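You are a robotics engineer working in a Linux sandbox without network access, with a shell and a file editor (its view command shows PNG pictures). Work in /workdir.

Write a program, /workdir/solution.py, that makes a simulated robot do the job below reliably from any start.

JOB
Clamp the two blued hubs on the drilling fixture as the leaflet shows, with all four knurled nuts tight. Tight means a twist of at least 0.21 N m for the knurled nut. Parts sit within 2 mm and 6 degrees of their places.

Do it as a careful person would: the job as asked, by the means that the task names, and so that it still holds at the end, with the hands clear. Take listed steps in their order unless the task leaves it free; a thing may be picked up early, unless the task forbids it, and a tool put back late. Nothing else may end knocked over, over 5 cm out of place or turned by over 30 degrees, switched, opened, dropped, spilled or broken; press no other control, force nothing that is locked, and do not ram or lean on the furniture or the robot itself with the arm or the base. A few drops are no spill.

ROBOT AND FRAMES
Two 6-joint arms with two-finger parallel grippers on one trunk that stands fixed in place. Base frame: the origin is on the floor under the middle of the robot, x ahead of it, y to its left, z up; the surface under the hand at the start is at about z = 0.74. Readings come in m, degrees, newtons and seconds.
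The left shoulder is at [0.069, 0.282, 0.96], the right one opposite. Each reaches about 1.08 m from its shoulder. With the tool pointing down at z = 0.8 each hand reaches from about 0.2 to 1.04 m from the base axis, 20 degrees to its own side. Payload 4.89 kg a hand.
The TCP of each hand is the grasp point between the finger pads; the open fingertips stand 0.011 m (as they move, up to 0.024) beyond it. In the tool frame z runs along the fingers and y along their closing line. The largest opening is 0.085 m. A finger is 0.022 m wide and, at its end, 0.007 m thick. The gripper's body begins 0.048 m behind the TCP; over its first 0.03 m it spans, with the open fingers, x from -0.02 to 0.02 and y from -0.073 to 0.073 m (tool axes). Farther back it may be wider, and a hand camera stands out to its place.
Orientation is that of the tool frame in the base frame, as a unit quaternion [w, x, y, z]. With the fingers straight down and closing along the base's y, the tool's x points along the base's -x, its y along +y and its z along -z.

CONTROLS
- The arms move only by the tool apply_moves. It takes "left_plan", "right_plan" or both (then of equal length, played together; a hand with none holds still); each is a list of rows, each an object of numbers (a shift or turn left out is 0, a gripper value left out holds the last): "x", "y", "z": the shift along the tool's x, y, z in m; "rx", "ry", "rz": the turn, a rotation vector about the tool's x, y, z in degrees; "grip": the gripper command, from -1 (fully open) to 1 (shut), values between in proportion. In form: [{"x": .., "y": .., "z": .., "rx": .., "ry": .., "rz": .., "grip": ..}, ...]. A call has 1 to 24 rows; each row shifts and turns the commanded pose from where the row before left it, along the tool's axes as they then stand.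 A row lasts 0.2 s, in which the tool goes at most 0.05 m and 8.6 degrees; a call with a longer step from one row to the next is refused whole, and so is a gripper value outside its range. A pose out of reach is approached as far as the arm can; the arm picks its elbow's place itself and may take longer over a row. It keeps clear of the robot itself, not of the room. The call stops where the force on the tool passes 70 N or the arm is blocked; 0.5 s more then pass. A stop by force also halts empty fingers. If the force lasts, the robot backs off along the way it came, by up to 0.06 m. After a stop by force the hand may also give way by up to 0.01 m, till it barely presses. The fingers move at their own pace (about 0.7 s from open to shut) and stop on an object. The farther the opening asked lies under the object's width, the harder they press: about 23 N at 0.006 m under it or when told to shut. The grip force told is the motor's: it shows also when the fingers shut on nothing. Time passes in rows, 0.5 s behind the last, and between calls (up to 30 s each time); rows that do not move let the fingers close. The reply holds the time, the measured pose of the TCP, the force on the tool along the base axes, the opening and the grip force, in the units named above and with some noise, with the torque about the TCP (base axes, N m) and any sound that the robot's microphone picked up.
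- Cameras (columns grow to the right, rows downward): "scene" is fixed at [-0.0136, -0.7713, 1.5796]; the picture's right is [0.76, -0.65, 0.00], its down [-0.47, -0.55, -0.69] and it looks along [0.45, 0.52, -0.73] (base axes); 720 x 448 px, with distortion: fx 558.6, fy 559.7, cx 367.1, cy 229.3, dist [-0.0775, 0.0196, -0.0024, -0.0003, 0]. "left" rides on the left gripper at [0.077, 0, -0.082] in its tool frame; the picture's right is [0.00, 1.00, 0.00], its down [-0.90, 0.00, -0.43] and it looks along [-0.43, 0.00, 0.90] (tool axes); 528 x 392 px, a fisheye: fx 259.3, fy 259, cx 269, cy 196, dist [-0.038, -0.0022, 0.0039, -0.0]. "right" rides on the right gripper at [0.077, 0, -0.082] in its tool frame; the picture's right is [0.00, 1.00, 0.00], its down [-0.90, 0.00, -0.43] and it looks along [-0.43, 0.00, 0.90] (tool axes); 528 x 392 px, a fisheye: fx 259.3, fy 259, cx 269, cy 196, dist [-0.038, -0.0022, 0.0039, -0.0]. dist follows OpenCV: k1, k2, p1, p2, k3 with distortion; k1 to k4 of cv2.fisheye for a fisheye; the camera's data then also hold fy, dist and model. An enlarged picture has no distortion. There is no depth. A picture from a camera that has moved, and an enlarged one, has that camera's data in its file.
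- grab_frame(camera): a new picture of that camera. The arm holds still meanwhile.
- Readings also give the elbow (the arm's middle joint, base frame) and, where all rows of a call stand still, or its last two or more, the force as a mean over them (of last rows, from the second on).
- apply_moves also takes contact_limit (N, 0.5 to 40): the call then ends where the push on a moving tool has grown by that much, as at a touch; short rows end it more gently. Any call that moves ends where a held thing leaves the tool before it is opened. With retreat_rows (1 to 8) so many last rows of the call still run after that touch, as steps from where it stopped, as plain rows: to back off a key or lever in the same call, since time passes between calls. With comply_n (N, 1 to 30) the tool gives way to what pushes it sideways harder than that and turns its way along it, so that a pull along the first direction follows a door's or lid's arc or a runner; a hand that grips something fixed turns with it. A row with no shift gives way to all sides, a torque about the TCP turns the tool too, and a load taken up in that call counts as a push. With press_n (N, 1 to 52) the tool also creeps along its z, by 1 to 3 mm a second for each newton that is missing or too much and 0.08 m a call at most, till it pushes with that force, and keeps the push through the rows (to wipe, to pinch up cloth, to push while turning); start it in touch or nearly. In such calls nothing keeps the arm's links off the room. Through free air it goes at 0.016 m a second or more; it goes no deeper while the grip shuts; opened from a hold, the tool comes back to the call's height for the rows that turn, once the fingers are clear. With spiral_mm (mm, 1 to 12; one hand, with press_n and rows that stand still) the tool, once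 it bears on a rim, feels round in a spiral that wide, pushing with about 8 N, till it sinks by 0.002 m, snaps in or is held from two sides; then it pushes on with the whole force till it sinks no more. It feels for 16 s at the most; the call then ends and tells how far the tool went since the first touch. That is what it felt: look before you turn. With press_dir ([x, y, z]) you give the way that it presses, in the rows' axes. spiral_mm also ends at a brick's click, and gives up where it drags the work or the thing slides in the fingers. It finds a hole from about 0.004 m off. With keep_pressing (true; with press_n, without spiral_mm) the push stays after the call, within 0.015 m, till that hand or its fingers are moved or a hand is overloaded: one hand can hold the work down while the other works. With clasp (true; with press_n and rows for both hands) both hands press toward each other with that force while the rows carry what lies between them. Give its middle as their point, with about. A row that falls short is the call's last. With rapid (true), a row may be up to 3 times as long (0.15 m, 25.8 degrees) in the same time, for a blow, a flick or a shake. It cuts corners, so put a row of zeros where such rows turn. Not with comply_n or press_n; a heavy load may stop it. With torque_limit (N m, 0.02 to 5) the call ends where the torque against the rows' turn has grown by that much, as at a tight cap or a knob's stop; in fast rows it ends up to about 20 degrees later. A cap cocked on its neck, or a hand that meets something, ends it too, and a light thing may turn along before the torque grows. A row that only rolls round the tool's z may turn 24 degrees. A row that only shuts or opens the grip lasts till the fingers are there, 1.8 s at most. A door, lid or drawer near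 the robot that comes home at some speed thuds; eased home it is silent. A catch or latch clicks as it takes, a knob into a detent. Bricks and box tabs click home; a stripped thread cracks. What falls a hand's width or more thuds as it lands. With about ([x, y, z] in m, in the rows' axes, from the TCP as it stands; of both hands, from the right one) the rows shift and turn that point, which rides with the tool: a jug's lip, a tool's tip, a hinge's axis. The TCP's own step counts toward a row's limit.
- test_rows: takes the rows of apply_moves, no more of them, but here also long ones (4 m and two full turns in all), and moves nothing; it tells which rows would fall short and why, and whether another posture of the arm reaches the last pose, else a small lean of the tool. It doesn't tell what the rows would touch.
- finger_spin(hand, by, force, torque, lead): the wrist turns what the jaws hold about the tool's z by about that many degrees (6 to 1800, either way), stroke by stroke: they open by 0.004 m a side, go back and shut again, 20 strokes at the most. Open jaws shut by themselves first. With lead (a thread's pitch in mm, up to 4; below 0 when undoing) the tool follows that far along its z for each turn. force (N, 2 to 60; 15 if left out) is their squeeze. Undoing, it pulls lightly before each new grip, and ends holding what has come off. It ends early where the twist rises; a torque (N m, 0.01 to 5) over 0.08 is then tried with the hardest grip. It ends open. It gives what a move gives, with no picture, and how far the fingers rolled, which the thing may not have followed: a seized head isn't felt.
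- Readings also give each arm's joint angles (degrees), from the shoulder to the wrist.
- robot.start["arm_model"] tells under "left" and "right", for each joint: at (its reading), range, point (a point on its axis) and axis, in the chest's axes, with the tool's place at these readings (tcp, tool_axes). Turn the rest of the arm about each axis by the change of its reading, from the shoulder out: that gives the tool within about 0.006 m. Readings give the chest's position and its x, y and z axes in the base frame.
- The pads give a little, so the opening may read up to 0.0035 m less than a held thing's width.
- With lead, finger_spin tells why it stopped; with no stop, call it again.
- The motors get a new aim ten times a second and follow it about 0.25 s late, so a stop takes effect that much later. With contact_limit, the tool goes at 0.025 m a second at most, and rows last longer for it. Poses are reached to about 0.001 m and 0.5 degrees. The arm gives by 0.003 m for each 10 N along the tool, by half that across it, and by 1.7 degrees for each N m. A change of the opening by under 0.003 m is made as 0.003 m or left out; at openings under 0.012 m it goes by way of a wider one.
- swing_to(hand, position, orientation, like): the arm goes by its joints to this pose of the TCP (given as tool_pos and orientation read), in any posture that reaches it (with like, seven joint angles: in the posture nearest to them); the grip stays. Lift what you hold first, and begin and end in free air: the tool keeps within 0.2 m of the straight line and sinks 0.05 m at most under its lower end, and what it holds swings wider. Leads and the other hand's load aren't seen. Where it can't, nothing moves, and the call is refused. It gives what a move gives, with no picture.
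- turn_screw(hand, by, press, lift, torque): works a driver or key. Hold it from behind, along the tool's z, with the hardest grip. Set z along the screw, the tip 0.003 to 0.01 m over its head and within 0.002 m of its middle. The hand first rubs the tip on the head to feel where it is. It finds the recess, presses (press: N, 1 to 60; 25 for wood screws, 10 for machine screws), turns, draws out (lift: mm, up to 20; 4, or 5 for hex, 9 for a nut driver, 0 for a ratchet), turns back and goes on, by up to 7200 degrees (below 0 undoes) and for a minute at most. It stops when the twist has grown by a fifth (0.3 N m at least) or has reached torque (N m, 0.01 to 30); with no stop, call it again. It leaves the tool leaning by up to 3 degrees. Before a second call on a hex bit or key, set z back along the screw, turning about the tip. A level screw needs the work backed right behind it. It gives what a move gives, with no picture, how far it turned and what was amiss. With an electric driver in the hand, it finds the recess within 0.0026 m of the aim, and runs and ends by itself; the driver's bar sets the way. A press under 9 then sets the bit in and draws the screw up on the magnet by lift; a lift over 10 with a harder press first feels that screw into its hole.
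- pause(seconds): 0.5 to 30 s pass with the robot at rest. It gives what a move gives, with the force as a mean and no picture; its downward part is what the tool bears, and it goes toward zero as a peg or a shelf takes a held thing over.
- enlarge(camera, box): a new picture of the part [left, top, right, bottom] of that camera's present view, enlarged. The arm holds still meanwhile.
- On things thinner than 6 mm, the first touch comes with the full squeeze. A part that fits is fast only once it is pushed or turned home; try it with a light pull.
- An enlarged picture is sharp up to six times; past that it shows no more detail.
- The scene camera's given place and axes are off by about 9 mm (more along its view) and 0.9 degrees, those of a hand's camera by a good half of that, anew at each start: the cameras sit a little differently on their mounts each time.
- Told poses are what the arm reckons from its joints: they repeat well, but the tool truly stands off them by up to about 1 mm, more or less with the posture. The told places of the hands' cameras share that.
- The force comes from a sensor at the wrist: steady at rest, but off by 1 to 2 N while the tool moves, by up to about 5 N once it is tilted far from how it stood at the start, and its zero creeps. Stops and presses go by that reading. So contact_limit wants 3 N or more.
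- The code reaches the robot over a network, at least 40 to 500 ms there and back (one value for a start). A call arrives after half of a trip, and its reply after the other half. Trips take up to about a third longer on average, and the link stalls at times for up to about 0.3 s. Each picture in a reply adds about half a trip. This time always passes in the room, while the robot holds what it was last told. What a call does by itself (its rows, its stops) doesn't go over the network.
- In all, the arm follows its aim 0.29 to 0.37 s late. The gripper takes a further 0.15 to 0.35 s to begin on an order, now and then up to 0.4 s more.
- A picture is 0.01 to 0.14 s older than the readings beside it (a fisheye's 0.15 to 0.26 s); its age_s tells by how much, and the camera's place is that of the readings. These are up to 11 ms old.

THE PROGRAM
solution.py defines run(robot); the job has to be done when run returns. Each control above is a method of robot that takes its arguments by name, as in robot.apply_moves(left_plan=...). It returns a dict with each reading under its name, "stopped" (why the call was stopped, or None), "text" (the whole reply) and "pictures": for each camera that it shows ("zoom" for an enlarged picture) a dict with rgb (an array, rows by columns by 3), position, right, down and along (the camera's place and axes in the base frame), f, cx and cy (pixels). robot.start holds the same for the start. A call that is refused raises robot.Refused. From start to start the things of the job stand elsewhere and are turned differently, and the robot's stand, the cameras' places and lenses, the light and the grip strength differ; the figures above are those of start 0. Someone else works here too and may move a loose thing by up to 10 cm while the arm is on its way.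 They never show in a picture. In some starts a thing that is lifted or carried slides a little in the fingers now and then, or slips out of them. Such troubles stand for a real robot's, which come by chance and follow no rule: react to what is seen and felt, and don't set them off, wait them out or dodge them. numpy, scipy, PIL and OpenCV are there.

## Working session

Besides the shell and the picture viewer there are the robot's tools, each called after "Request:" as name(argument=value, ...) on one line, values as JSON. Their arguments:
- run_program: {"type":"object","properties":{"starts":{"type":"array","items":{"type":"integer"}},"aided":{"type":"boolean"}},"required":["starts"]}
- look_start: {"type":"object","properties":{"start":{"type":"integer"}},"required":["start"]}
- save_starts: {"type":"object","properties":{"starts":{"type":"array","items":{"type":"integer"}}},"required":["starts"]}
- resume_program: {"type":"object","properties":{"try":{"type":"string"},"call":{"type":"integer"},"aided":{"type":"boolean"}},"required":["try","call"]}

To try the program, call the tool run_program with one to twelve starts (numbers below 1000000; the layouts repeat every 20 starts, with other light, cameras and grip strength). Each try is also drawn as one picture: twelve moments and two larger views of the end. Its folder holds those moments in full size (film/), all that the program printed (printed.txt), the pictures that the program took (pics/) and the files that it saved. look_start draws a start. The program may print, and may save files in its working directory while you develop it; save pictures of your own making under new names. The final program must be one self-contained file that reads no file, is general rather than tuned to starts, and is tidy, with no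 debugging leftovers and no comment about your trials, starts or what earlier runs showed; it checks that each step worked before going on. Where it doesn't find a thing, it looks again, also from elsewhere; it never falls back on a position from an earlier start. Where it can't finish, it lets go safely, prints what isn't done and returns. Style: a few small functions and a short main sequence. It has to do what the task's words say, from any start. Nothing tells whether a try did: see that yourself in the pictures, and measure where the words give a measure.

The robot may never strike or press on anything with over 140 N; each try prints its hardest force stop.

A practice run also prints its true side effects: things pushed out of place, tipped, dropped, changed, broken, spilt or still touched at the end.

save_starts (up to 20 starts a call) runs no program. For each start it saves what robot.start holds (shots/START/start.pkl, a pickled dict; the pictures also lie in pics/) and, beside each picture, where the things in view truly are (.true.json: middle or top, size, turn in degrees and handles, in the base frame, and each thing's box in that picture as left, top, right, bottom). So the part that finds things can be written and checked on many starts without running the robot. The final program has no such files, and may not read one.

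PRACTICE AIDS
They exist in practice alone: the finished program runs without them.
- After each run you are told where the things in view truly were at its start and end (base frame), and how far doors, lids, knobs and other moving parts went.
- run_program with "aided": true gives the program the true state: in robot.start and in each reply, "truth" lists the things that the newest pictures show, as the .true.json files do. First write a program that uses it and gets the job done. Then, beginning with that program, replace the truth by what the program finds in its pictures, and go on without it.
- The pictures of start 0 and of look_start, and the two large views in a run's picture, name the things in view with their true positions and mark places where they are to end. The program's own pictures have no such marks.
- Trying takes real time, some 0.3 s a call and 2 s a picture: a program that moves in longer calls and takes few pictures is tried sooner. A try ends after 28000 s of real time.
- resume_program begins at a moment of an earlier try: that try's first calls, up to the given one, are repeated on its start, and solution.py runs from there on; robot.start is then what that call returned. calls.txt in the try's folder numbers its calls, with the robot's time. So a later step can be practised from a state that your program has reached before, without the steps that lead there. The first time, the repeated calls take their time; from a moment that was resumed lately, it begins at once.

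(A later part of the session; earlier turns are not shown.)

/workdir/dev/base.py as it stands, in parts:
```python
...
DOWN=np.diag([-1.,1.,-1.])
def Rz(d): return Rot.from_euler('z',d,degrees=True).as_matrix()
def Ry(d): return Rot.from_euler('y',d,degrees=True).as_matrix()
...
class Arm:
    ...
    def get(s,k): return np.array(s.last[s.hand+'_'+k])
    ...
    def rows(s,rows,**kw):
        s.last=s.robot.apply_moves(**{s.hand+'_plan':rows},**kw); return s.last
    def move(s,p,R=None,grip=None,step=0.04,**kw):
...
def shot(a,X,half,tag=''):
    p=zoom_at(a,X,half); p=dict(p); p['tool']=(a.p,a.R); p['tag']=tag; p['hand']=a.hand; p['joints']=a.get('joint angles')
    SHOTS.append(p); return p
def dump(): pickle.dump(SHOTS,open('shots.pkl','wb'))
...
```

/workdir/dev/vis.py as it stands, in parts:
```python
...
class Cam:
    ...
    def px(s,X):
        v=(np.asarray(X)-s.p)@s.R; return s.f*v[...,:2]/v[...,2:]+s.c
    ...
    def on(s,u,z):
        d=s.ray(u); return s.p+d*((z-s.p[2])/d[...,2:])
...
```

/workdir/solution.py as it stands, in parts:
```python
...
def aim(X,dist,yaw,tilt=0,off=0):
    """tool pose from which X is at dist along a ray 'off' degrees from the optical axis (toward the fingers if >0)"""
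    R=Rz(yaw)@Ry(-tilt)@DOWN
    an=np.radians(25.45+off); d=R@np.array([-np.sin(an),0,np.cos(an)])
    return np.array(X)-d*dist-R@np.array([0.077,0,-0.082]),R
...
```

View /tmp/m.png

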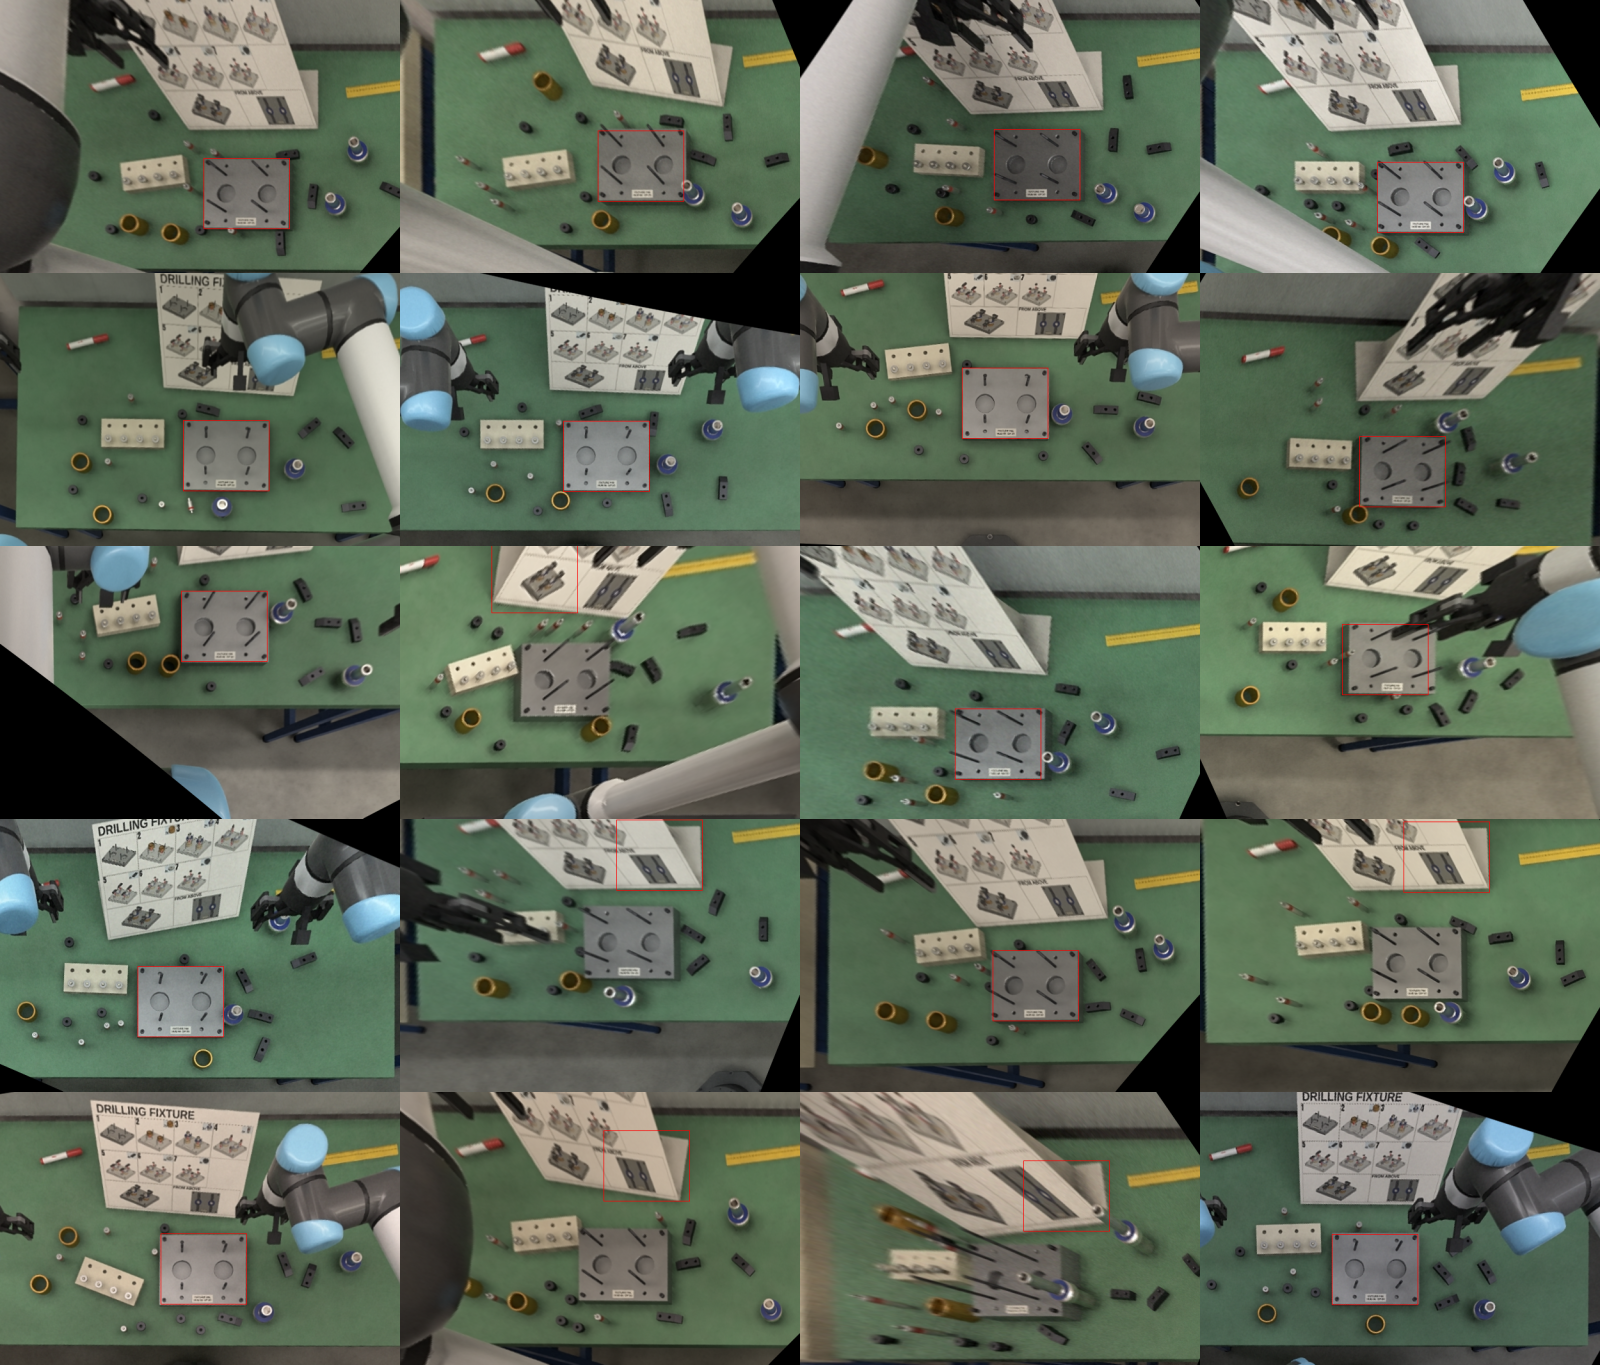

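```bash
cd /workdir; cat > /tmp/t.py <<'EOF'
def run(robot):
    a=Arm(robot,'right'); b=Arm(robot,'left')
    def sh(t): print(t,a.p,np.round(Rot.from_matrix(a.R@DOWN.T).as_rotvec(degrees=True),2),a.last['time_s'])
    sh('start')
    for k in range(3):
        a.rows([dict(z=0.03)]*3); sh('down')
        a.rows([{}]*2); sh('zero')
        a.last=robot.pause(seconds=1); sh('pause')
        a.rows([dict(z=-0.03)]*3); sh('up')
    for k in range(4):
        a.rows([dict(x=0.0003),{},{}]); sh('x+.3')
    a.rows([dict(rz=20)]*4); sh('rz'); a.rows([{}]*2); sh('zero'); a.rows([dict(rz=-20)]*4+[{}]*2); sh('rz')
    r=robot.test_rows(right_plan=[dict(x=0.24,y=-0.25,z=0.3)]); print(r)
    r=robot.test_rows(right_plan=[dict(x=0.1,y=-0.1,z=0.2),dict(rz=170),dict(rz=60)]); print(r)
    r=robot.test_rows(right_plan=[dict(x=0.1,y=-0.1,z=0.2)]); print(r)
    # look at the right gripper with the left camera
    a.move(np.array([0.5,-0.12,0.98]),DOWN)
    R=Rz(-90)@Ry(-62)@DOWN
    b.move(np.array([0.5,0.3,1.1]),R); b.move(np.array([0.5,0.15,1.1]),R); print(b.p,b.last['stopped'])
    for yaw,g in [(0,-1),(90,-1),(90,0.3),(90,-0.4)]:
        a.move(np.array([0.5,-0.12,0.98]),Rz(yaw)@DOWN); a.rows([dict(grip=g)]); a.rows([{}]*2); print(g,a.get('grip_width'))
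        p=shot(b,[0.5,-0.12,1.03],105); p['other']=(a.p,a.R)
    dump()
EOF
cat dev/base.py /tmp/t.py > solution.py
```

```text
(no output)
```

Request:
run_program(starts=[0])

```text
start 0: the program ran to its end; ended at 56 s after 41 calls; force stops 0; side effects: none; picture: runs/008_start0/film.png
truly, at the start (base frame, m): nest ring middle [0.317, 0.082, 0.756], turned -56.0 degrees; blued hub middle [0.406, -0.437, 0.776], turned -52.0 degrees; nest ring middle [0.345, 0.214, 0.756], turned -92.0 degrees; blued hub middle [0.575, -0.505, 0.776], turned -22.0 degrees; heel post middle [0.566, -0.058, 0.765], turned 69.0 degrees; strap clamp middle [0.293, -0.249, 0.746], turned -87.0 degrees; thick washer middle [0.48, 0.228, 0.768], turned -82.0 degrees; heel post middle [0.32, -0.116, 0.765], turned -83.0 degrees; strap clamp middle [0.58, -0.267, 0.746], turned -173.0 degrees; thick washer middle [0.487, 0.179, 0.768], turned -82.0 degrees; heel post middle [0.455, 0.025, 0.765], turned -13.0 degrees; strap clamp middle [0.446, -0.352, 0.746], turned -97.0 degrees; thick washer middle [0.494, 0.129, 0.768], turned -82.0 degrees; heel post middle [0.59, 0.025, 0.765], turned -20.0 degrees; strap clamp middle [0.47, -0.606, 0.746], turned 155.0 degrees; thick washer middle [0.501, 0.08, 0.768], turned -82.0 degrees
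truly, at the end (base frame, m): nest ring middle [0.317, 0.082, 0.756], turned -56.0 degrees; blued hub middle [0.406, -0.437, 0.776], turned -52.0 degrees; nest ring middle [0.345, 0.214, 0.756], turned -92.0 degrees; blued hub middle [0.575, -0.505, 0.776], turned -22.0 degrees; heel post middle [0.566, -0.058, 0.765], turned 69.0 degrees; strap clamp middle [0.293, -0.249, 0.746], turned -87.0 degrees; thick washer middle [0.48, 0.228, 0.768], turned -82.0 degrees; heel post middle [0.32, -0.116, 0.765], turned -83.0 degrees; strap clamp middle [0.58, -0.267, 0.746], turned -173.0 degrees; thick washer middle [0.487, 0.179, 0.768], turned -82.0 degrees; heel post middle [0.455, 0.025, 0.765], turned -13.0 degrees; strap clamp middle [0.446, -0.352, 0.746], turned -97.0 degrees; thick washer middle [0.494, 0.129, 0.768], turned -82.0 degrees; heel post middle [0.59, 0.025, 0.765], turned -20.0 degrees; strap clamp middle [0.47, -0.606, 0.746], turned 155.0 degrees; thick washer middle [0.501, 0.08, 0.768], turned -82.0 degrees
start [ 0.5365 -0.163   1.0714] [0. 0. 0.] 0.0
down [ 0.5367 -0.1629  0.9819] [0.   0.11 0.  ] 1.3
zero [ 0.5367 -0.1629  0.9818] [0. 0. 0.] 2.7
pause [ 0.5367 -0.1629  0.9818] [0. 0. 0.] 4.4
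up [ 0.5361 -0.1631  1.0712] [0. 0. 0.] 5.9
down [ 0.5363 -0.1632  0.9816] [0.   0.11 0.  ] 7.3
zero [ 0.5364 -0.1629  0.9817] [0. 0. 0.] 8.6
pause [ 0.5364 -0.1629  0.9817] [0. 0. 0.] 10.3
up [ 0.5359 -0.1632  1.0715] [0. 0. 0.] 11.8
down [ 0.5367 -0.1627  0.9817] [0.   0.11 0.  ] 13.3
zero [ 0.5367 -0.1628  0.9818] [0. 0. 0.] 14.5
pause [ 0.5367 -0.1628  0.9818] [0. 0. 0.] 16.3
up [ 0.5363 -0.1632  1.071 ] [0. 0. 0.] 17.8
x+.3 [ 0.5362 -0.1631  1.0711] [0. 0. 0.] 19.2
x+.3 [ 0.5362 -0.1631  1.0711] [0. 0. 0.] 20.7
x+.3 [ 0.535  -0.1632  1.0714] [0. 0. 0.] 22.1
x+.3 [ 0.535  -0.1633  1.0714] [0. 0. 0.] 23.6
rz [ 0.5351 -0.1633  1.0714] [ -0.12   0.   -80.34] 25.2
zero [ 0.5351 -0.1633  1.0714] [ -0.12   0.12 -80.02] 26.4
rz [ 0.535  -0.1633  1.0714] [ 0.    0.   -0.11] 28.5
{'stopped': None, 'text': "right hand would fall short: row 1 (row 1: the arm would meet the robot's body; short by 0.049 m and 0.0 degrees; another posture of the arm reaches the last pose)", 'right hand would fall short': "row 1 (row 1: the arm would meet the robot's body; short by 0.049 m and 0.0 degrees; another posture of the arm reaches the last pose)", 'pictures': {}}
{'stopped': None, 'text': 'right hand would fall short: row 3 (row 3: joint 6 at its end (1 is at the shoulder); short by 0.002 m and 57.0 degrees; another posture of the arm reaches the last pose)', 'right hand would fall short': 'row 3 (row 3: joint 6 at its end (1 is at the shoulder); short by 0.002 m and 57.0 degrees; another posture of the arm reaches the last pose)', 'pictures': {}}
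{'stopped': None, 'text': 'every row is in reach', 'every row is in reach': '', 'pictures': {}}
[0.4982 0.15   1.0997] None
-1 0.0852
-1 0.0852
0.3 0.03
-0.4 0.06
```

```bash
cd /workdir; d=$(ls -d runs/* | tail -1); head -32 $d/printed.txt | cut -c1-900; python3 - <<EOF
import sys; sys.path.insert(0,'/workdir/dev')
from vis import *
S=pickle.load(open('$d/shots.pkl','rb')); out=[]
for s in S:
    c=Cam(s); p,R=s['other']; k=3
    uu,zz=np.meshgrid(np.arange(-.1,.12,1e-3/k),np.arange(-0.17,0.04,1e-3/k))
    P=p+np.stack([-uu,0*uu,-zz],-1); u=c.px(P).astype(np.float32)
    im=cv2.remap((255*(c.rgb/255.)**0.5).astype(np.uint8),u[...,0],u[...,1],cv2.INTER_LINEAR)
    for m in range(-160,41,20):
        y=(m+170)*k; cv2.line(im,(0,y),(im.shape[1],y),(255,255,0),1); cv2.putText(im,str(m),(2,y-2),0,0.4,(255,0,0))
    for m in range(-100,120,20): cv2.line(im,((m+100)*k,0),((m+100)*k,im.shape[0]),(0,255,255) if m else (255,0,0),1)
    out.append(im)
Image.fromarray(np.vstack([np.hstack(out[:2]),np.hstack(out[2:])])).save('/tmp/m.png')
EOF
```

```text
start [ 0.5365 -0.163   1.0714] [0. 0. 0.] 0.0
down [ 0.5367 -0.1629  0.9819] [0.   0.11 0.  ] 1.3
zero [ 0.5367 -0.1629  0.9818] [0. 0. 0.] 2.7
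pause [ 0.5367 -0.1629  0.9818] [0. 0. 0.] 4.4
up [ 0.5361 -0.1631  1.0712] [0. 0. 0.] 5.9
down [ 0.5363 -0.1632  0.9816] [0.   0.11 0.  ] 7.3
zero [ 0.5364 -0.1629  0.9817] [0. 0. 0.] 8.6
pause [ 0.5364 -0.1629  0.9817] [0. 0. 0.] 10.3
up [ 0.5359 -0.1632  1.0715] [0. 0. 0.] 11.8
down [ 0.5367 -0.1627  0.9817] [0.   0.11 0.  ] 13.3
zero [ 0.5367 -0.1628  0.9818] [0. 0. 0.] 14.5
pause [ 0.5367 -0.1628  0.9818] [0. 0. 0.] 16.3
up [ 0.5363 -0.1632  1.071 ] [0. 0. 0.] 17.8
x+.3 [ 0.5362 -0.1631  1.0711] [0. 0. 0.] 19.2
x+.3 [ 0.5362 -0.1631  1.0711] [0. 0. 0.] 20.7
x+.3 [ 0.535  -0.1632  1.0714] [0. 0. 0.] 22.1
x+.3 [ 0.535  -0.1633  1.0714] [0. 0. 0.] 23.6
rz [ 0.5351 -0.1633  1.0714] [ -0.12   0.   -80.34] 25.2
zero [ 0.5351 -0.1633  1.0714] [ -0.12   0.12 -80.02] 26.4
rz [ 0.535  -0.1633  1.0714] [ 0.    0.   -0.11] 28.5
{'stopped': None, 'text': "right hand would fall short: row 1 (row 1: the arm would meet the robot's body; short by 0.049 m and 0.0 degrees; another posture of the arm reaches the last pose)", 'right hand would fall short': "row 1 (row 1: the arm would meet the robot's body; short by 0.049 m and 0.0 degrees; another posture of the arm reaches the last pose)", 'pictures': {}}
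{'stopped': None, 'text': 'right hand would fall short: row 3 (row 3: joint 6 at its end (1 is at the shoulder); short by 0.002 m and 57.0 degrees; another posture of the arm reaches the last pose)', 'right hand would fall short': 'row 3 (row 3: joint 6 at its end (1 is at the shoulder); short by 0.002 m and 57.0 degrees; another posture of the arm reaches the last pose)', 'pictures': {}}
{'stopped': None, 'text': 'every row is in reach', 'every row is in reach': '', 'pictures': {}}
[0.4982 0.15   1.0997] None
-1 0.0852
-1 0.0852
0.3 0.03
-0.4 0.06
```

View /tmp/m.png

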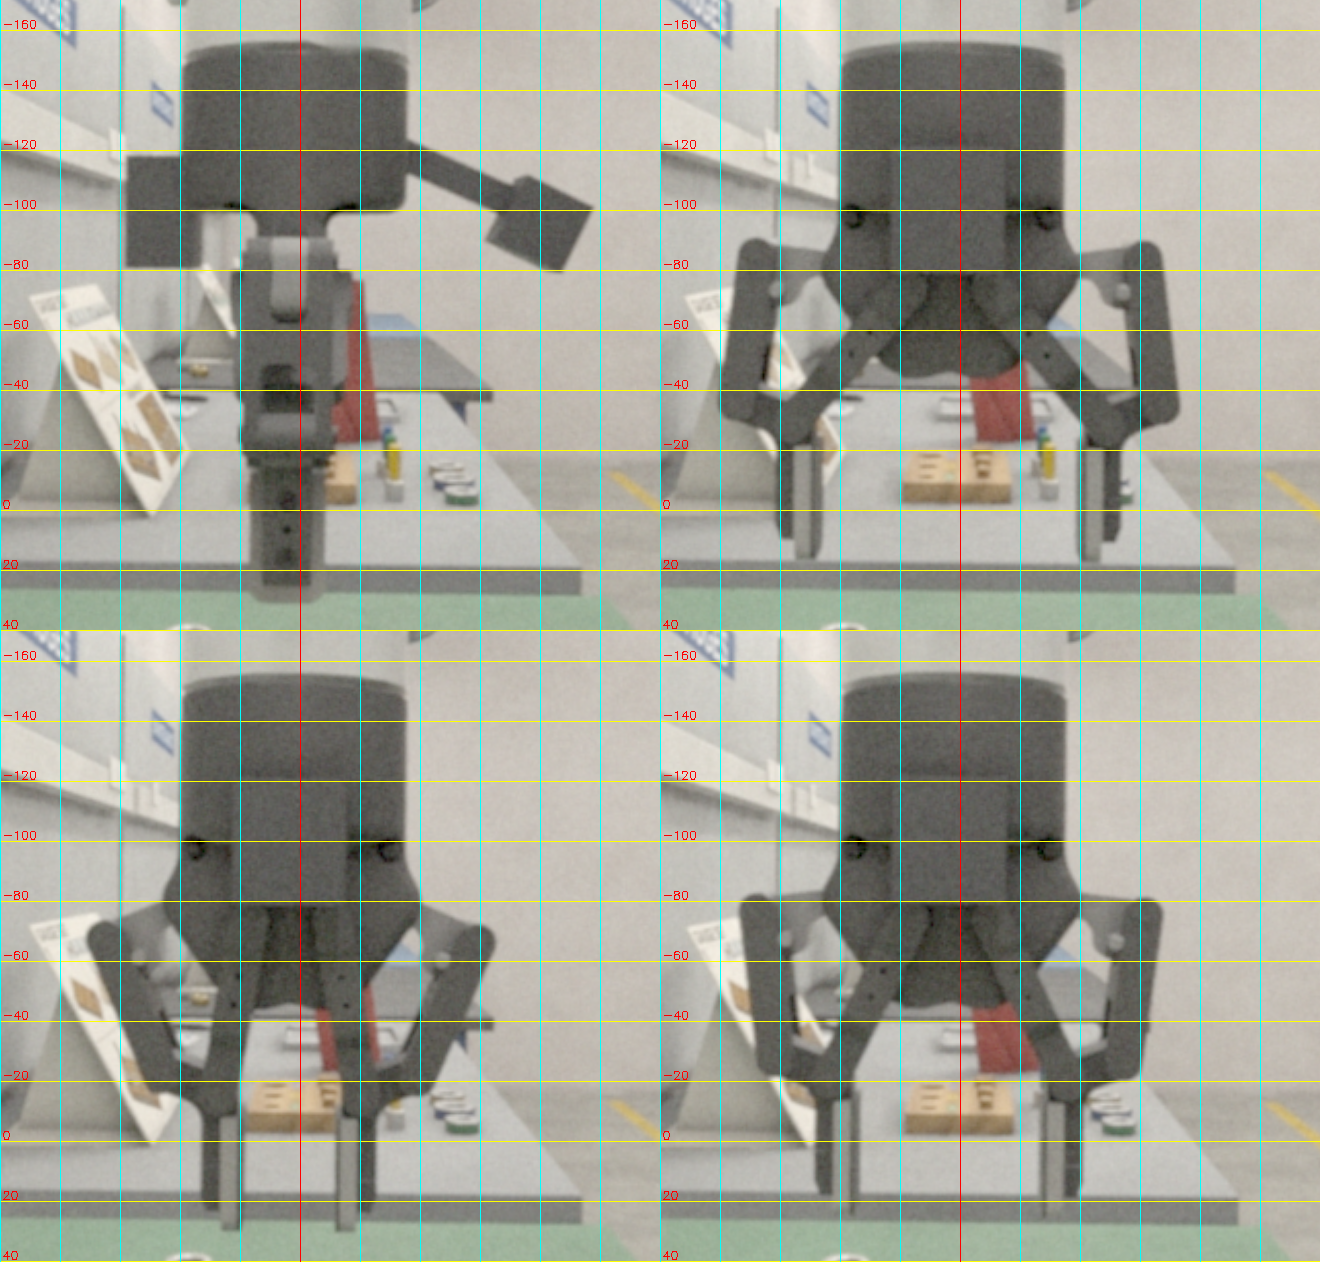

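```bash
cd /workdir; cat > /tmp/t.py <<'EOF'
def run(robot):
    a=Arm(robot,'right')
    rng=np.random.default_rng(0)
    cmd=np.array(robot.start['arm_model']['right']['tcp'])+[0,0,0.96]; R=np.array(robot.start['arm_model']['right']['tool_axes']).T
    def go(ds,tag,**kw):
        nonlocal cmd
        rows=[dict(zip('xyz',map(float,R.T@d))) for d in ds]; cmd=cmd+np.sum(ds,0)
        a.rows(rows,**kw); print(tag,np.round((a.p-cmd)*1e3,1),np.round(Rot.from_matrix(a.R@R.T).as_rotvec(degrees=True),1),a.last['time_s'])
    Z=np.zeros(3); dn=np.array([0,0,-1e-3])
    for k in range(5):
        d=rng.uniform(-.025,.025,3); d[2]=0.01
        go([d,d,Z,Z],'big')
        go([2*dn,2*dn,Z],'  2mm')
        go([5*dn,Z],'  5mm')
        go([10*dn],'  contact',contact_limit=10)
        go([1.2*dn,Z],'  1.2mm')
EOF
cat dev/base.py /tmp/t.py > solution.py
```

```text
(no output)
```

Request:
run_program(starts=[1])

```text
start 1: the program ran to its end; ended at 35 s after 25 calls; force stops 0; side effects: none; picture: runs/009_start1/film.png
truly, at the start (base frame, m): nest ring middle [0.372, -0.028, 0.756], turned -104.0 degrees; blued hub middle [0.381, -0.459, 0.776], turned -37.0 degrees; nest ring middle [0.796, 0.15, 0.756], turned -42.0 degrees; blued hub middle [0.446, -0.313, 0.776], turned 63.0 degrees; heel post middle [0.42, 0.279, 0.765], turned -70.0 degrees; strap clamp middle [0.698, -0.227, 0.746], turned 171.0 degrees; thick washer middle [0.507, 0.257, 0.768], turned -82.0 degrees; heel post middle [0.471, 0.323, 0.765], turned 25.0 degrees; strap clamp middle [0.581, -0.329, 0.746], turned -17.0 degrees; thick washer middle [0.514, 0.207, 0.768], turned -82.0 degrees; heel post middle [0.549, 0.383, 0.765], turned 173.0 degrees; strap clamp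 middle [0.576, -0.562, 0.746], turned 15.0 degrees; thick washer middle [0.521, 0.158, 0.768], turned -82.0 degrees; heel post middle [0.683, -0.088, 0.765], turned 85.0 degrees; strap clamp middle [0.677, -0.407, 0.746], turned -87.0 degrees; thick washer middle [0.527, 0.108, 0.768], turned -82.0 degrees
truly, at the end (base frame, m): nest ring middle [0.372, -0.028, 0.756], turned -104.0 degrees; blued hub middle [0.381, -0.459, 0.776], turned -37.0 degrees; nest ring middle [0.796, 0.15, 0.756], turned -42.0 degrees; blued hub middle [0.446, -0.313, 0.776], turned 63.0 degrees; heel post middle [0.42, 0.279, 0.765], turned -70.0 degrees; strap clamp middle [0.698, -0.227, 0.746], turned 171.0 degrees; thick washer middle [0.507, 0.257, 0.768], turned -82.0 degrees; heel post middle [0.471, 0.323, 0.765], turned 25.0 degrees; strap clamp middle [0.581, -0.329, 0.746], turned -17.0 degrees; thick washer middle [0.514, 0.207, 0.768], turned -82.0 degrees; heel post middle [0.549, 0.383, 0.765], turned 173.0 degrees; strap clamp middle [0.576, -0.562, 0.746], turned 15.0 degrees; thick washer middle [0.521, 0.158, 0.768], turned -82.0 degrees; heel post middle [0.683, -0.088, 0.765], turned 85.0 degrees; strap clamp middle [0.677, -0.407, 0.746], turned -87.0 degrees; thick washer middle [0.527, 0.108, 0.768], turned -82.0 degrees
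big [-0.2 -0.3  0.1] [ 0.  -0.   0.1] 1.6
  2mm [ 0.  -0.3  0.4] [ 0.  -0.   0.1] 3.1
  5mm [-0.2 -0.4  0.2] [ 0.  -0.   0.1] 4.4
  contact [-0.2 -0.1  0.4] [ 0.  -0.   0.1] 5.7
  1.2mm [-0.1 -0.2 -0.6] [ 0.  -0.   0.1] 6.9
big [-0.  -0.   0.2] [ 0.  -0.   0.1] 8.6
  2mm [ 0.3 -0.  -0.2] [ 0.  -0.   0.1] 10.1
  5mm [ 0.4 -0.1 -0.2] [ 0.  -0.   0.1] 11.4
  contact [-0.4  0.6  0.2] [0.  0.1 0.1] 12.7
  1.2mm [ 0.3  0.2 -0.2] [ 0.  -0.   0.1] 13.9
big [-0.2  0.2 -0.1] [ 0.  -0.   0.1] 15.6
  2mm [-0.1  0.1  0. ] [ 0.  -0.   0.1] 17.1
  5mm [-0.   0.  -0.1] [ 0.  -0.   0.1] 18.4
  contact [-0.1 -0.1  0.1] [0.  0.1 0.1] 19.7
  1.2mm [-0.1  0.   0.2] [ 0.  -0.   0.1] 21.0
big [-0.4 -0.2 -0.3] [0.  0.1 0.1] 22.6
  2mm [0.1 0.4 0.1] [ 0.  -0.   0.1] 24.1
  5mm [-0.   0.1 -0.2] [ 0.  -0.   0.1] 25.4
  contact [0.1 0.4 0.2] [ 0.  -0.   0.1] 26.7
  1.2mm [-0.   0.1  0.3] [ 0.  -0.   0.1] 27.9
big [-0.1  0.  -0.4] [ 0.  -0.   0.1] 29.6
  2mm [-0.3  0.  -0.1] [ 0.  -0.   0.1] 31.1
  5mm [-0.4  0.3 -0.1] [ 0.  -0.   0.1] 32.4
  contact [-0.6  0.2 -0.1] [0.  0.1 0.1] 33.6
  1.2mm [-0.8  0.4 -0.1] [ 0.  -0.   0.1] 34.9
```

```bash
cd /workdir; python3 - <<'EOF'
import sys; sys.path.insert(0,'/workdir/dev')
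from vis import *
import json
# leaflet corners: right fisheye in runs 003 / 004 (pixels in the turned pictures)
def ray(j,u):
    p=json.load(open(j)); u=np.array([527-u[0],391-u[1]])-[p['cx'],p['cy']]; td=np.linalg.norm(u)/p['f']; th=td
    for _ in range(10): th=td/(1-0.038*th**2-0.0022*th**4+0.0039*th**6)
    v=np.r_[u/np.linalg.norm(u)*np.sin(th),np.cos(th)]; R=np.array([p['right'],p['down'],p['along']]).T
    return np.array(p['position'])+R@[0.0088,-0.0008,0.0041],R@v
def tri(l):
    A=0;b=0
    for o,d in l:
        d=d/np.linalg.norm(d); M=np.eye(3)-np.outer(d,d); A=A+M; b=b+M@o
    return np.linalg.solve(A,b)
import glob
j=glob.glob('runs/004_start0/pics/002_right.json')[0]
for u in [(183,281),(438,263)]:
    o,d=ray(j,u); print('bottom',o+d*(0.742-o[2])/d[2])
z=Cam(dict(json.load(open('runs/002_start0/pics/001_zoom.json')),rgb=np.zeros((4,4,3))))
print(z.on([133,259],.742),z.on([396,444],.742),z.on([502,364],.742))
o,d=ray(j,(451,86)); print('top right',tri([(o,d),(z.p,z.ray([544,182]))]))
o,d=ray('runs/003_start0/pics/002_right.json',(421,75)); 
EOF
```

```text
bottom [0.66585639 0.05605602 0.742     ]
bottom [ 0.67341844 -0.36679239  0.742     ]
[0.66249413 0.02664593 0.742     ] [ 0.67239092 -0.38367049  0.742     ] [ 0.85475921 -0.38305777  0.742     ]
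top right [ 0.82573157 -0.37633132  0.99998387]
```

```bash
cd /workdir; mkdir -p src; cat > src/10_base.py <<'EOF'
"""Clamp the two hubs on the drilling fixture, in the order of the leaflet.

Lengths are in metres, angles in degrees and poses are 4x4 matrices in the base frame.
A part's own frame lies in the middle of its underside, with z up; a strap's x points to its nose.
"""
from dataclasses import dataclass, field
from itertools import product

import cv2
import numpy as np
from numpy.linalg import inv, norm
from scipy.ndimage import map_coordinates
from scipy.optimize import least_squares
from scipy.spatial.transform import Rotation

MM = 0.001
BENCH = 0.740
PLATE_HALF = np.array([110, 135]) * MM
PLATE_TOP = BENCH + 25 * MM


class Trouble(Exception):
    """A step did not work out."""


# ---------------------------------------------------------------- geometry

def frame(x=0.0, y=0.0, z=0.0, yaw=0.0, tilt=0.0):
    """A pose that is tilted about y and then turned about the vertical."""
    pose = np.eye(4)
    pose[:3, :3] = Rotation.from_euler("ZY", [yaw, tilt], degrees=True).as_matrix()
    pose[:3, 3] = x, y, z
    return pose


def nudge(step):
    """The pose for a shift and a rotation vector (radians), given as six numbers."""
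    pose = frame(*step[:3])
    pose[:3, :3] = Rotation.from_rotvec(step[3:6]).as_matrix()
    return pose


def raised(pose, height):
    return frame(z=height) @ pose


def carry(pose, points):
    return np.asarray(points) @ pose[:3, :3].T + pose[:3, 3]


def heading(pose):
    return np.degrees(np.arctan2(-pose[0, 1], pose[1, 1]))


def wrap(angle):
    return (angle + 180) % 360 - 180


def unit(vectors):
    return vectors / np.maximum(norm(vectors, axis=-1, keepdims=True), 1e-12)


def gap(pose, other):
    """Level distance between two poses."""
    return norm(pose[:2, 3] - other[:2, 3])


FINGERS_DOWN = frame(tilt=180)
EOF
cat > src/20_arm.py <<'EOF'


# ---------------------------------------------------------------- arms

class Arm:
    """One arm with its gripper and its hand camera."""

    TRAVEL_HEIGHT = BENCH + 0.17

    def __init__(self, robot, name):
        self.robot, self.name, self.reading = robot, name, robot.start
        self.side = 1 if name == "left" else -1
        self.base = np.add(robot.start["arm_model"][name]["point"][0], robot.start["chest position"])
        self.aim = self.pose
        self.lens = robot.start["pictures"][name]
        self.camera = inv(self.pose) @ camera_pose(self.lens)
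        self.mount = np.eye(4)

    def read(self, key):
        return np.array(self.reading[f"{self.name}_{key}"])

    @property
    def pose(self):
        pose = frame(*self.read("tool_pos"))
        pose[:3, :3] = Rotation.from_quat(np.roll(self.read("orientation"), -1)).as_matrix()
        return pose

    def posture(self, pose):
        """Distance from shoulder to wrist, and the wrist's roll, with the tool at this pose."""
        wrist = pose[:3, 3] - 0.242 * pose[:3, 2] - self.base
        swing = np.arctan2(wrist[1], wrist[0]) + self.side * np.arcsin(0.134 / max(norm(wrist[:2]), 0.135))
        across = np.array([-np.sin(swing), np.cos(swing), 0])
        ahead = unit(np.cross(pose[:3, 2], across))
        stretch = norm(wrist - 0.1 * ahead + self.side * 0.134 * across)
        return stretch, np.degrees(np.arctan2(ahead @ pose[:3, 1], -ahead @ pose[:3, 0]))

    def between(self, start, end, step=0.04, turn=8.0):
        """Poses from start to end, turning the way that the wrist allows and skirting the arm's base."""
        spin = wrap(heading(end) - heading(start))
        rolled = self.posture(start)[1] - self.posture(end)[1]
        spin += 360 * np.round((rolled - spin) / 360)
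        lean = Rotation.from_matrix((inv(frame(yaw=spin) @ start) @ end)[:3, :3]).as_rotvec()
        shift = end[:3, 3] - start[:3, 3]
        count = int(max(norm(shift) / step, (abs(spin) + np.degrees(norm(lean))) / turn)) + 1
        radii = [min(norm(pose[:2, 3] - self.base[:2]), 0.4) for pose in (start, end)]
        poses = []
        for share in np.arange(1, count + 1) / count:
            pose = frame(yaw=spin * share) @ start @ nudge(np.r_[0, 0, 0, lean * share])
            pose[:3, 3] = start[:3, 3] + shift * share
            out = pose[:2, 3] - self.base[:2]
            pose[:2, 3] += unit(out) * max(0.0, np.interp(share, (0, 1), radii) - norm(out))
            poses.append(pose)
        return poses

    def route(self, target, height, **pace):
        """Poses that lead up to the given height, across and down to the target."""
        height = max(height, min(self.aim[2, 3], target[2, 3]))
        corners = [self.aim] + [raised(p, max(0.0, height - p[2, 3])) for p in (self.aim, target)] + [target]
        return [pose for a, b in zip(corners, corners[1:]) for pose in self.between(a, b, **pace)]

    def rows(self, poses):
        steps = [inv(a) @ b for a, b in zip([self.aim] + poses, poses)]
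        numbers = [np.r_[s[:3, 3], Rotation.from_matrix(s[:3, :3]).as_rotvec(degrees=True)] for s in steps]
        return [dict(zip(("x", "y", "z", "rx", "ry", "rz"), map(float, row))) for row in numbers]

    def can_reach(self, target):
        rows = self.rows(self.route(target, self.TRAVEL_HEIGHT, step=0.2, turn=45))
        return "fall short" not in self.robot.test_rows(**{f"{self.name}_plan": rows})["text"]

    def note(self, reading, aim=None):
        """Keep a reply, and draw the remembered aim toward the measured pose."""
        self.reading = reading
        pose = self.pose
        off = inv(pose) @ (pose if aim is None else aim)
        turn = Rotation.from_matrix(off[:3, :3]).as_rotvec()
        on_track = norm(off[:3, 3]) < 1.2 * MM and norm(turn) < np.radians(0.7)
        self.aim = pose @ nudge(np.r_[off[:3, 3], turn] * (0.6 if on_track else 0.0))
        return reading["stopped"]

    def follow(self, poses, **options):
        """Run through the poses; returns why the arm stopped early, or None."""
        while poses:
            batch, poses = poses[:24], poses[24:]
            reading = self.robot.apply_moves(**{f"{self.name}_plan": self.rows(batch)}, **options)
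            if self.note(reading, None if reading["stopped"] else batch[-1]):
                return reading["stopped"]
        return None

    def move(self, target, step=0.04, **options):
        return self.follow(self.between(self.aim, target, step) + [target], **options)

    def travel(self, target, height=TRAVEL_HEIGHT):
        stopped = self.follow(self.route(target, height) + [target])
        if stopped or norm(self.pose[:3, 3] - target[:3, 3]) > 5 * MM:
            raise Trouble(f"the {self.name} arm did not get to its place ({stopped or 'out of reach'})")

    def set_opening(self, width):
        grip = float(np.clip(1 - 2 * width / 0.085, -1, 1))
        self.note(self.robot.apply_moves(**{f"{self.name}_plan": [{"grip": grip}]}), self.aim)
        return float(self.read("grip_width"))

    def park(self):
        rest = frame(0.36, 0.66 * self.side, BENCH + 0.38, 45 * self.side) @ FINGERS_DOWN
        if gap(self.aim, rest) > 0.02:
            self.travel(rest, BENCH + 0.33)

    def overhead(self, spot, height, yaw, lean=0.0):
        """A reachable tool pose that has the camera as nearly as may be at this height over the spot."""
        pose = frame(yaw=yaw, tilt=lean) @ FINGERS_DOWN
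        pose[:3, 3] = np.r_[spot[:2], BENCH + height] - carry(pose, self.camera[:3, 3])
        while not 0.25 < self.posture(pose)[0] < 0.795:
            outward = unit(pose[:2, 3] - self.base[:2])
            pose[:2, 3] += outward * (0.01 if self.posture(pose)[0] < 0.5 else -0.01)
        return pose

    def look(self, point, radius):
        """An enlarged picture of the ball round this point."""
        local = carry(inv(self.pose @ self.camera @ self.mount), point)
        angle = np.arctan2(norm(local[:2]), local[2])
        middle = np.array([self.lens["cx"], self.lens["cy"]]) + self.lens["f"] * angle * unit(local[:2])
        size = np.array(self.lens["rgb"].shape[1::-1])
        half = np.clip(self.lens["f"] * np.arctan(radius / norm(local)), size[0] / 12, size[1] / 2)
        middle = np.clip(middle, half, size - half)
        box = [int(edge) for edge in np.r_[middle - half, middle + half]]
        return View(self.robot.enlarge(camera=self.name, box=box)["pictures"]["zoom"], self.mount)
EOF
cat > src/30_view.py <<'EOF'


# ---------------------------------------------------------------- pictures

def camera_pose(picture):
    pose = frame(*picture["position"])
    axes = np.array([picture["right"], picture["down"], picture["along"]]).T
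    pose[:3, :3] = Rotation.from_matrix(axes).as_matrix()
    return pose


class View:
    """An enlarged picture, with its camera's pose corrected by the mount's calibration."""

    def __init__(self, picture, mount):
        self.rgb = picture["rgb"].astype(np.float32)
        self.focal, self.centre = picture["f"], np.array([picture["cx"], picture["cy"]])
        self.told = camera_pose(picture)
        self.pose = self.told @ mount

    def pixels(self, points):
        local = (points - self.pose[:3, 3]) @ self.pose[:3, :3]
        return self.focal * local[..., :2] / np.maximum(local[..., 2:], 1e-3) + self.centre
EOF
cat > /tmp/t.py <<'EOF'

import pickle
SHOTS=[]
_look=Arm.look
def look(arm,point,radius,tag):
    v=_look(arm,point,radius)
    SHOTS.append(dict(rgb=v.rgb.astype(np.uint8),f=v.focal,cx=v.centre[0],cy=v.centre[1],position=v.told[:3,3],right=v.told[:3,0],down=v.told[:3,1],along=v.told[:3,2],tag=tag,hand=arm.name,tool=arm.pose,point=np.array(point),camera=arm.camera))
    return v
PL={0:(.445,-.15),1:(.53,-.15),2:(.536,-.14),3:(.434,-.088),4:(.48,-.106),5:(.478,-.044),6:(.644,-.04),7:(.43,-.032),8:(.8,-.1),9:(.62,.09),10:(.432,-.018),11:(.696,.0),12:(.48,.036),13:(.66,-.12),14:(.53,-.136),15:(.6,-.07),16:(.498,-.036),17:(.5,-.1),18:(.46,-.1),19:(.496,.054)}
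KEY={0:.6652,1:.5425,2:.5246,3:.5881,4:.5545,5:.559,6:.5855,7:.5005,8:.6889,9:.5391,10:.5637,11:.5804,12:.5547,13:.5725,14:.5242,15:.5537,16:.4959,17:.6675,18:.6565,19:.5042}
KY={0:.3243,1:.2492,2:.1982,3:.4467,4:.4212,5:.2935,6:.3008,7:.2547,8:.3066,9:.3787,10:.3515,11:.3545,12:.4201,13:.3215,14:.199,15:.2925,16:.4713,17:.4143,18:.2724,19:.5051}
def run(robot):
    p=robot.start['left_tool_pos']; r=robot.start['right_tool_pos']
    s=min(KEY,key=lambda k:abs(KEY[k]-p[0])+abs(KY[k]-p[1])+(abs(r[1]-{4:-.1037,12:-.113}.get(k,r[1]))))
    P=np.r_[PL[s],PLATE_TOP]
    L,R=Arm(robot,'left'),Arm(robot,'right')
    L.park()
    R.travel(R.overhead((0.52,-0.05),0.48,0,10),BENCH+0.33); look(R,[0.6,-0.05,BENCH],0.4,'first')
    for a,other in ((R,L),(L,R)):
        other.park()
        for yaw,dx,dy,h in ((-100,-.03,.05,.30),(-30,.02,-.06,.33),(30,-.05,.06,.28),(100,.0,-.05,.31)):
            yaw+=-25*a.side
            ahead=frame(yaw=yaw)[:2,0]
            a.travel(a.overhead(P[:2]+[dx,dy]-0.05*ahead,h,yaw)); look(a,P,0.19,'plate')
        for dx,dy in ((-.1,.22),(.13,.22),(.13,.45),(-.1,.45)):
            spot=P+[dx,dy*a.side,0]
            a.travel(a.overhead(spot[:2]-[0.02,0],0.38,0,8)); look(a,spot,0.21,'survey')
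    pickle.dump(SHOTS,open('shots.pkl','wb'))
EOF
cat src/10_base.py src/20_arm.py src/30_view.py /tmp/t.py > solution.py
```

```text
(no output)
```

Request:
run_program(starts=[8,0])

```text
start 8: the program ran to its end; ended at 61 s after 37 calls; force stops 0; side effects: none; picture: runs/010_start8/film.png
truly, at the start (base frame, m): nest ring middle [0.676, 0.07, 0.756], turned 75.0 degrees; blued hub middle [0.831, -0.27, 0.776], turned -172.0 degrees; nest ring middle [0.686, 0.174, 0.756], turned -32.0 degrees; blued hub middle [0.637, -0.49, 0.776], turned -164.0 degrees; heel post middle [0.823, 0.416, 0.765], turned 78.0 degrees; strap clamp middle [0.924, -0.355, 0.746], turned 116.0 degrees; thick washer middle [0.803, 0.275, 0.768], turned -80.0 degrees; heel post middle [0.766, 0.342, 0.765], turned -162.0 degrees; strap clamp middle [0.818, -0.435, 0.746], turned 176.0 degrees; thick washer middle [0.812, 0.226, 0.768], turned -80.0 degrees; heel post middle [0.987, 0.124, 0.765], turned -8.0 degrees; strap clamp middle [0.796, -0.52, 0.746], turned 99.0 degrees; thick washer middle [0.821, 0.177, 0.768], turned -80.0 degrees; heel post middle [0.699, 0.345, 0.765], turned -135.0 degrees; strap clamp middle [0.648, -0.384, 0.746], turned -149.0 degrees; thick washer middle [0.829, 0.127, 0.768], turned -80.0 degrees
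truly, at the end (base frame, m): nest ring middle [0.676, 0.07, 0.756], turned 75.0 degrees; blued hub middle [0.831, -0.27, 0.776], turned -172.0 degrees; nest ring middle [0.686, 0.174, 0.756], turned -32.0 degrees; blued hub middle [0.637, -0.49, 0.776], turned -164.0 degrees; heel post middle [0.823, 0.416, 0.765], turned 78.0 degrees; strap clamp middle [0.924, -0.355, 0.746], turned 116.0 degrees; thick washer middle [0.803, 0.275, 0.768], turned -80.0 degrees; heel post middle [0.766, 0.342, 0.765], turned -162.0 degrees; strap clamp middle [0.818, -0.435, 0.746], turned 176.0 degrees; thick washer middle [0.812, 0.226, 0.768], turned -80.0 degrees; heel post middle [0.987, 0.124, 0.765], turned -8.0 degrees; strap clamp middle [0.796, -0.52, 0.746], turned 99.0 degrees; thick washer middle [0.821, 0.177, 0.768], turned -80.0 degrees; heel post middle [0.699, 0.345, 0.765], turned -135.0 degrees; strap clamp middle [0.648, -0.384, 0.746], turned -149.0 degrees; thick washer middle [0.829, 0.127, 0.768], turned -80.0 degrees

start 0: the program ran to its end; ended at 70 s after 37 calls; force stops 0; side effects: none; picture: runs/010_start0/film.png
truly, at the start (base frame, m): nest ring middle [0.317, 0.082, 0.756], turned -56.0 degrees; blued hub middle [0.406, -0.437, 0.776], turned -52.0 degrees; nest ring middle [0.345, 0.214, 0.756], turned -92.0 degrees; blued hub middle [0.575, -0.505, 0.776], turned -22.0 degrees; heel post middle [0.566, -0.058, 0.765], turned 69.0 degrees; strap clamp middle [0.293, -0.249, 0.746], turned -87.0 degrees; thick washer middle [0.48, 0.228, 0.768], turned -82.0 degrees; heel post middle [0.32, -0.116, 0.765], turned -83.0 degrees; strap clamp middle [0.58, -0.267, 0.746], turned -173.0 degrees; thick washer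 middle [0.487, 0.179, 0.768], turned -82.0 degrees; heel post middle [0.455, 0.025, 0.765], turned -13.0 degrees; strap clamp middle [0.446, -0.352, 0.746], turned -97.0 degrees; thick washer middle [0.494, 0.129, 0.768], turned -82.0 degrees; heel post middle [0.59, 0.025, 0.765], turned -20.0 degrees; strap clamp middle [0.47, -0.606, 0.746], turned 155.0 degrees; thick washer middle [0.501, 0.08, 0.768], turned -82.0 degrees
truly, at the end (base frame, m): nest ring middle [0.317, 0.082, 0.756], turned -56.0 degrees; blued hub middle [0.406, -0.437, 0.776], turned -52.0 degrees; nest ring middle [0.345, 0.214, 0.756], turned -92.0 degrees; blued hub middle [0.575, -0.505, 0.776], turned -22.0 degrees; heel post middle [0.566, -0.058, 0.765], turned 69.0 degrees; strap clamp middle [0.293, -0.249, 0.746], turned -87.0 degrees; thick washer middle [0.48, 0.228, 0.768], turned -82.0 degrees; heel post middle [0.32, -0.116, 0.765], turned -83.0 degrees; strap clamp middle [0.58, -0.267, 0.746], turned -173.0 degrees; thick washer middle [0.487, 0.179, 0.768], turned -82.0 degrees; heel post middle [0.455, 0.025, 0.765], turned -13.0 degrees; strap clamp middle [0.446, -0.352, 0.746], turned -97.0 degrees; thick washer middle [0.494, 0.129, 0.768], turned -82.0 degrees; heel post middle [0.59, 0.025, 0.765], turned -20.0 degrees; strap clamp middle [0.47, -0.606, 0.746], turned 155.0 degrees; thick washer middle [0.501, 0.08, 0.768], turned -82.0 degrees
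```

```bash
cd /workdir; python3 - <<'EOF'
import pickle,numpy as np,cv2
from PIL import Image
S=pickle.load(open('runs/010_start8/shots.pkl','rb'))
ims=[cv2.resize(s['rgb'][::-1,::-1],(264,264),interpolation=cv2.INTER_AREA) for s in S]+[np.zeros((264,264,3),np.uint8)]
Image.fromarray(np.vstack([np.hstack(ims[i:i+6]) for i in (0,6,12)])).save('/tmp/m.png')
print([round(s['f']) for s in S])
EOF
```

```text
[217, 322, 280, 176, 308, 323, 401, 402, 323, 261, 348, 177, 280, 323, 392, 404, 321]
```

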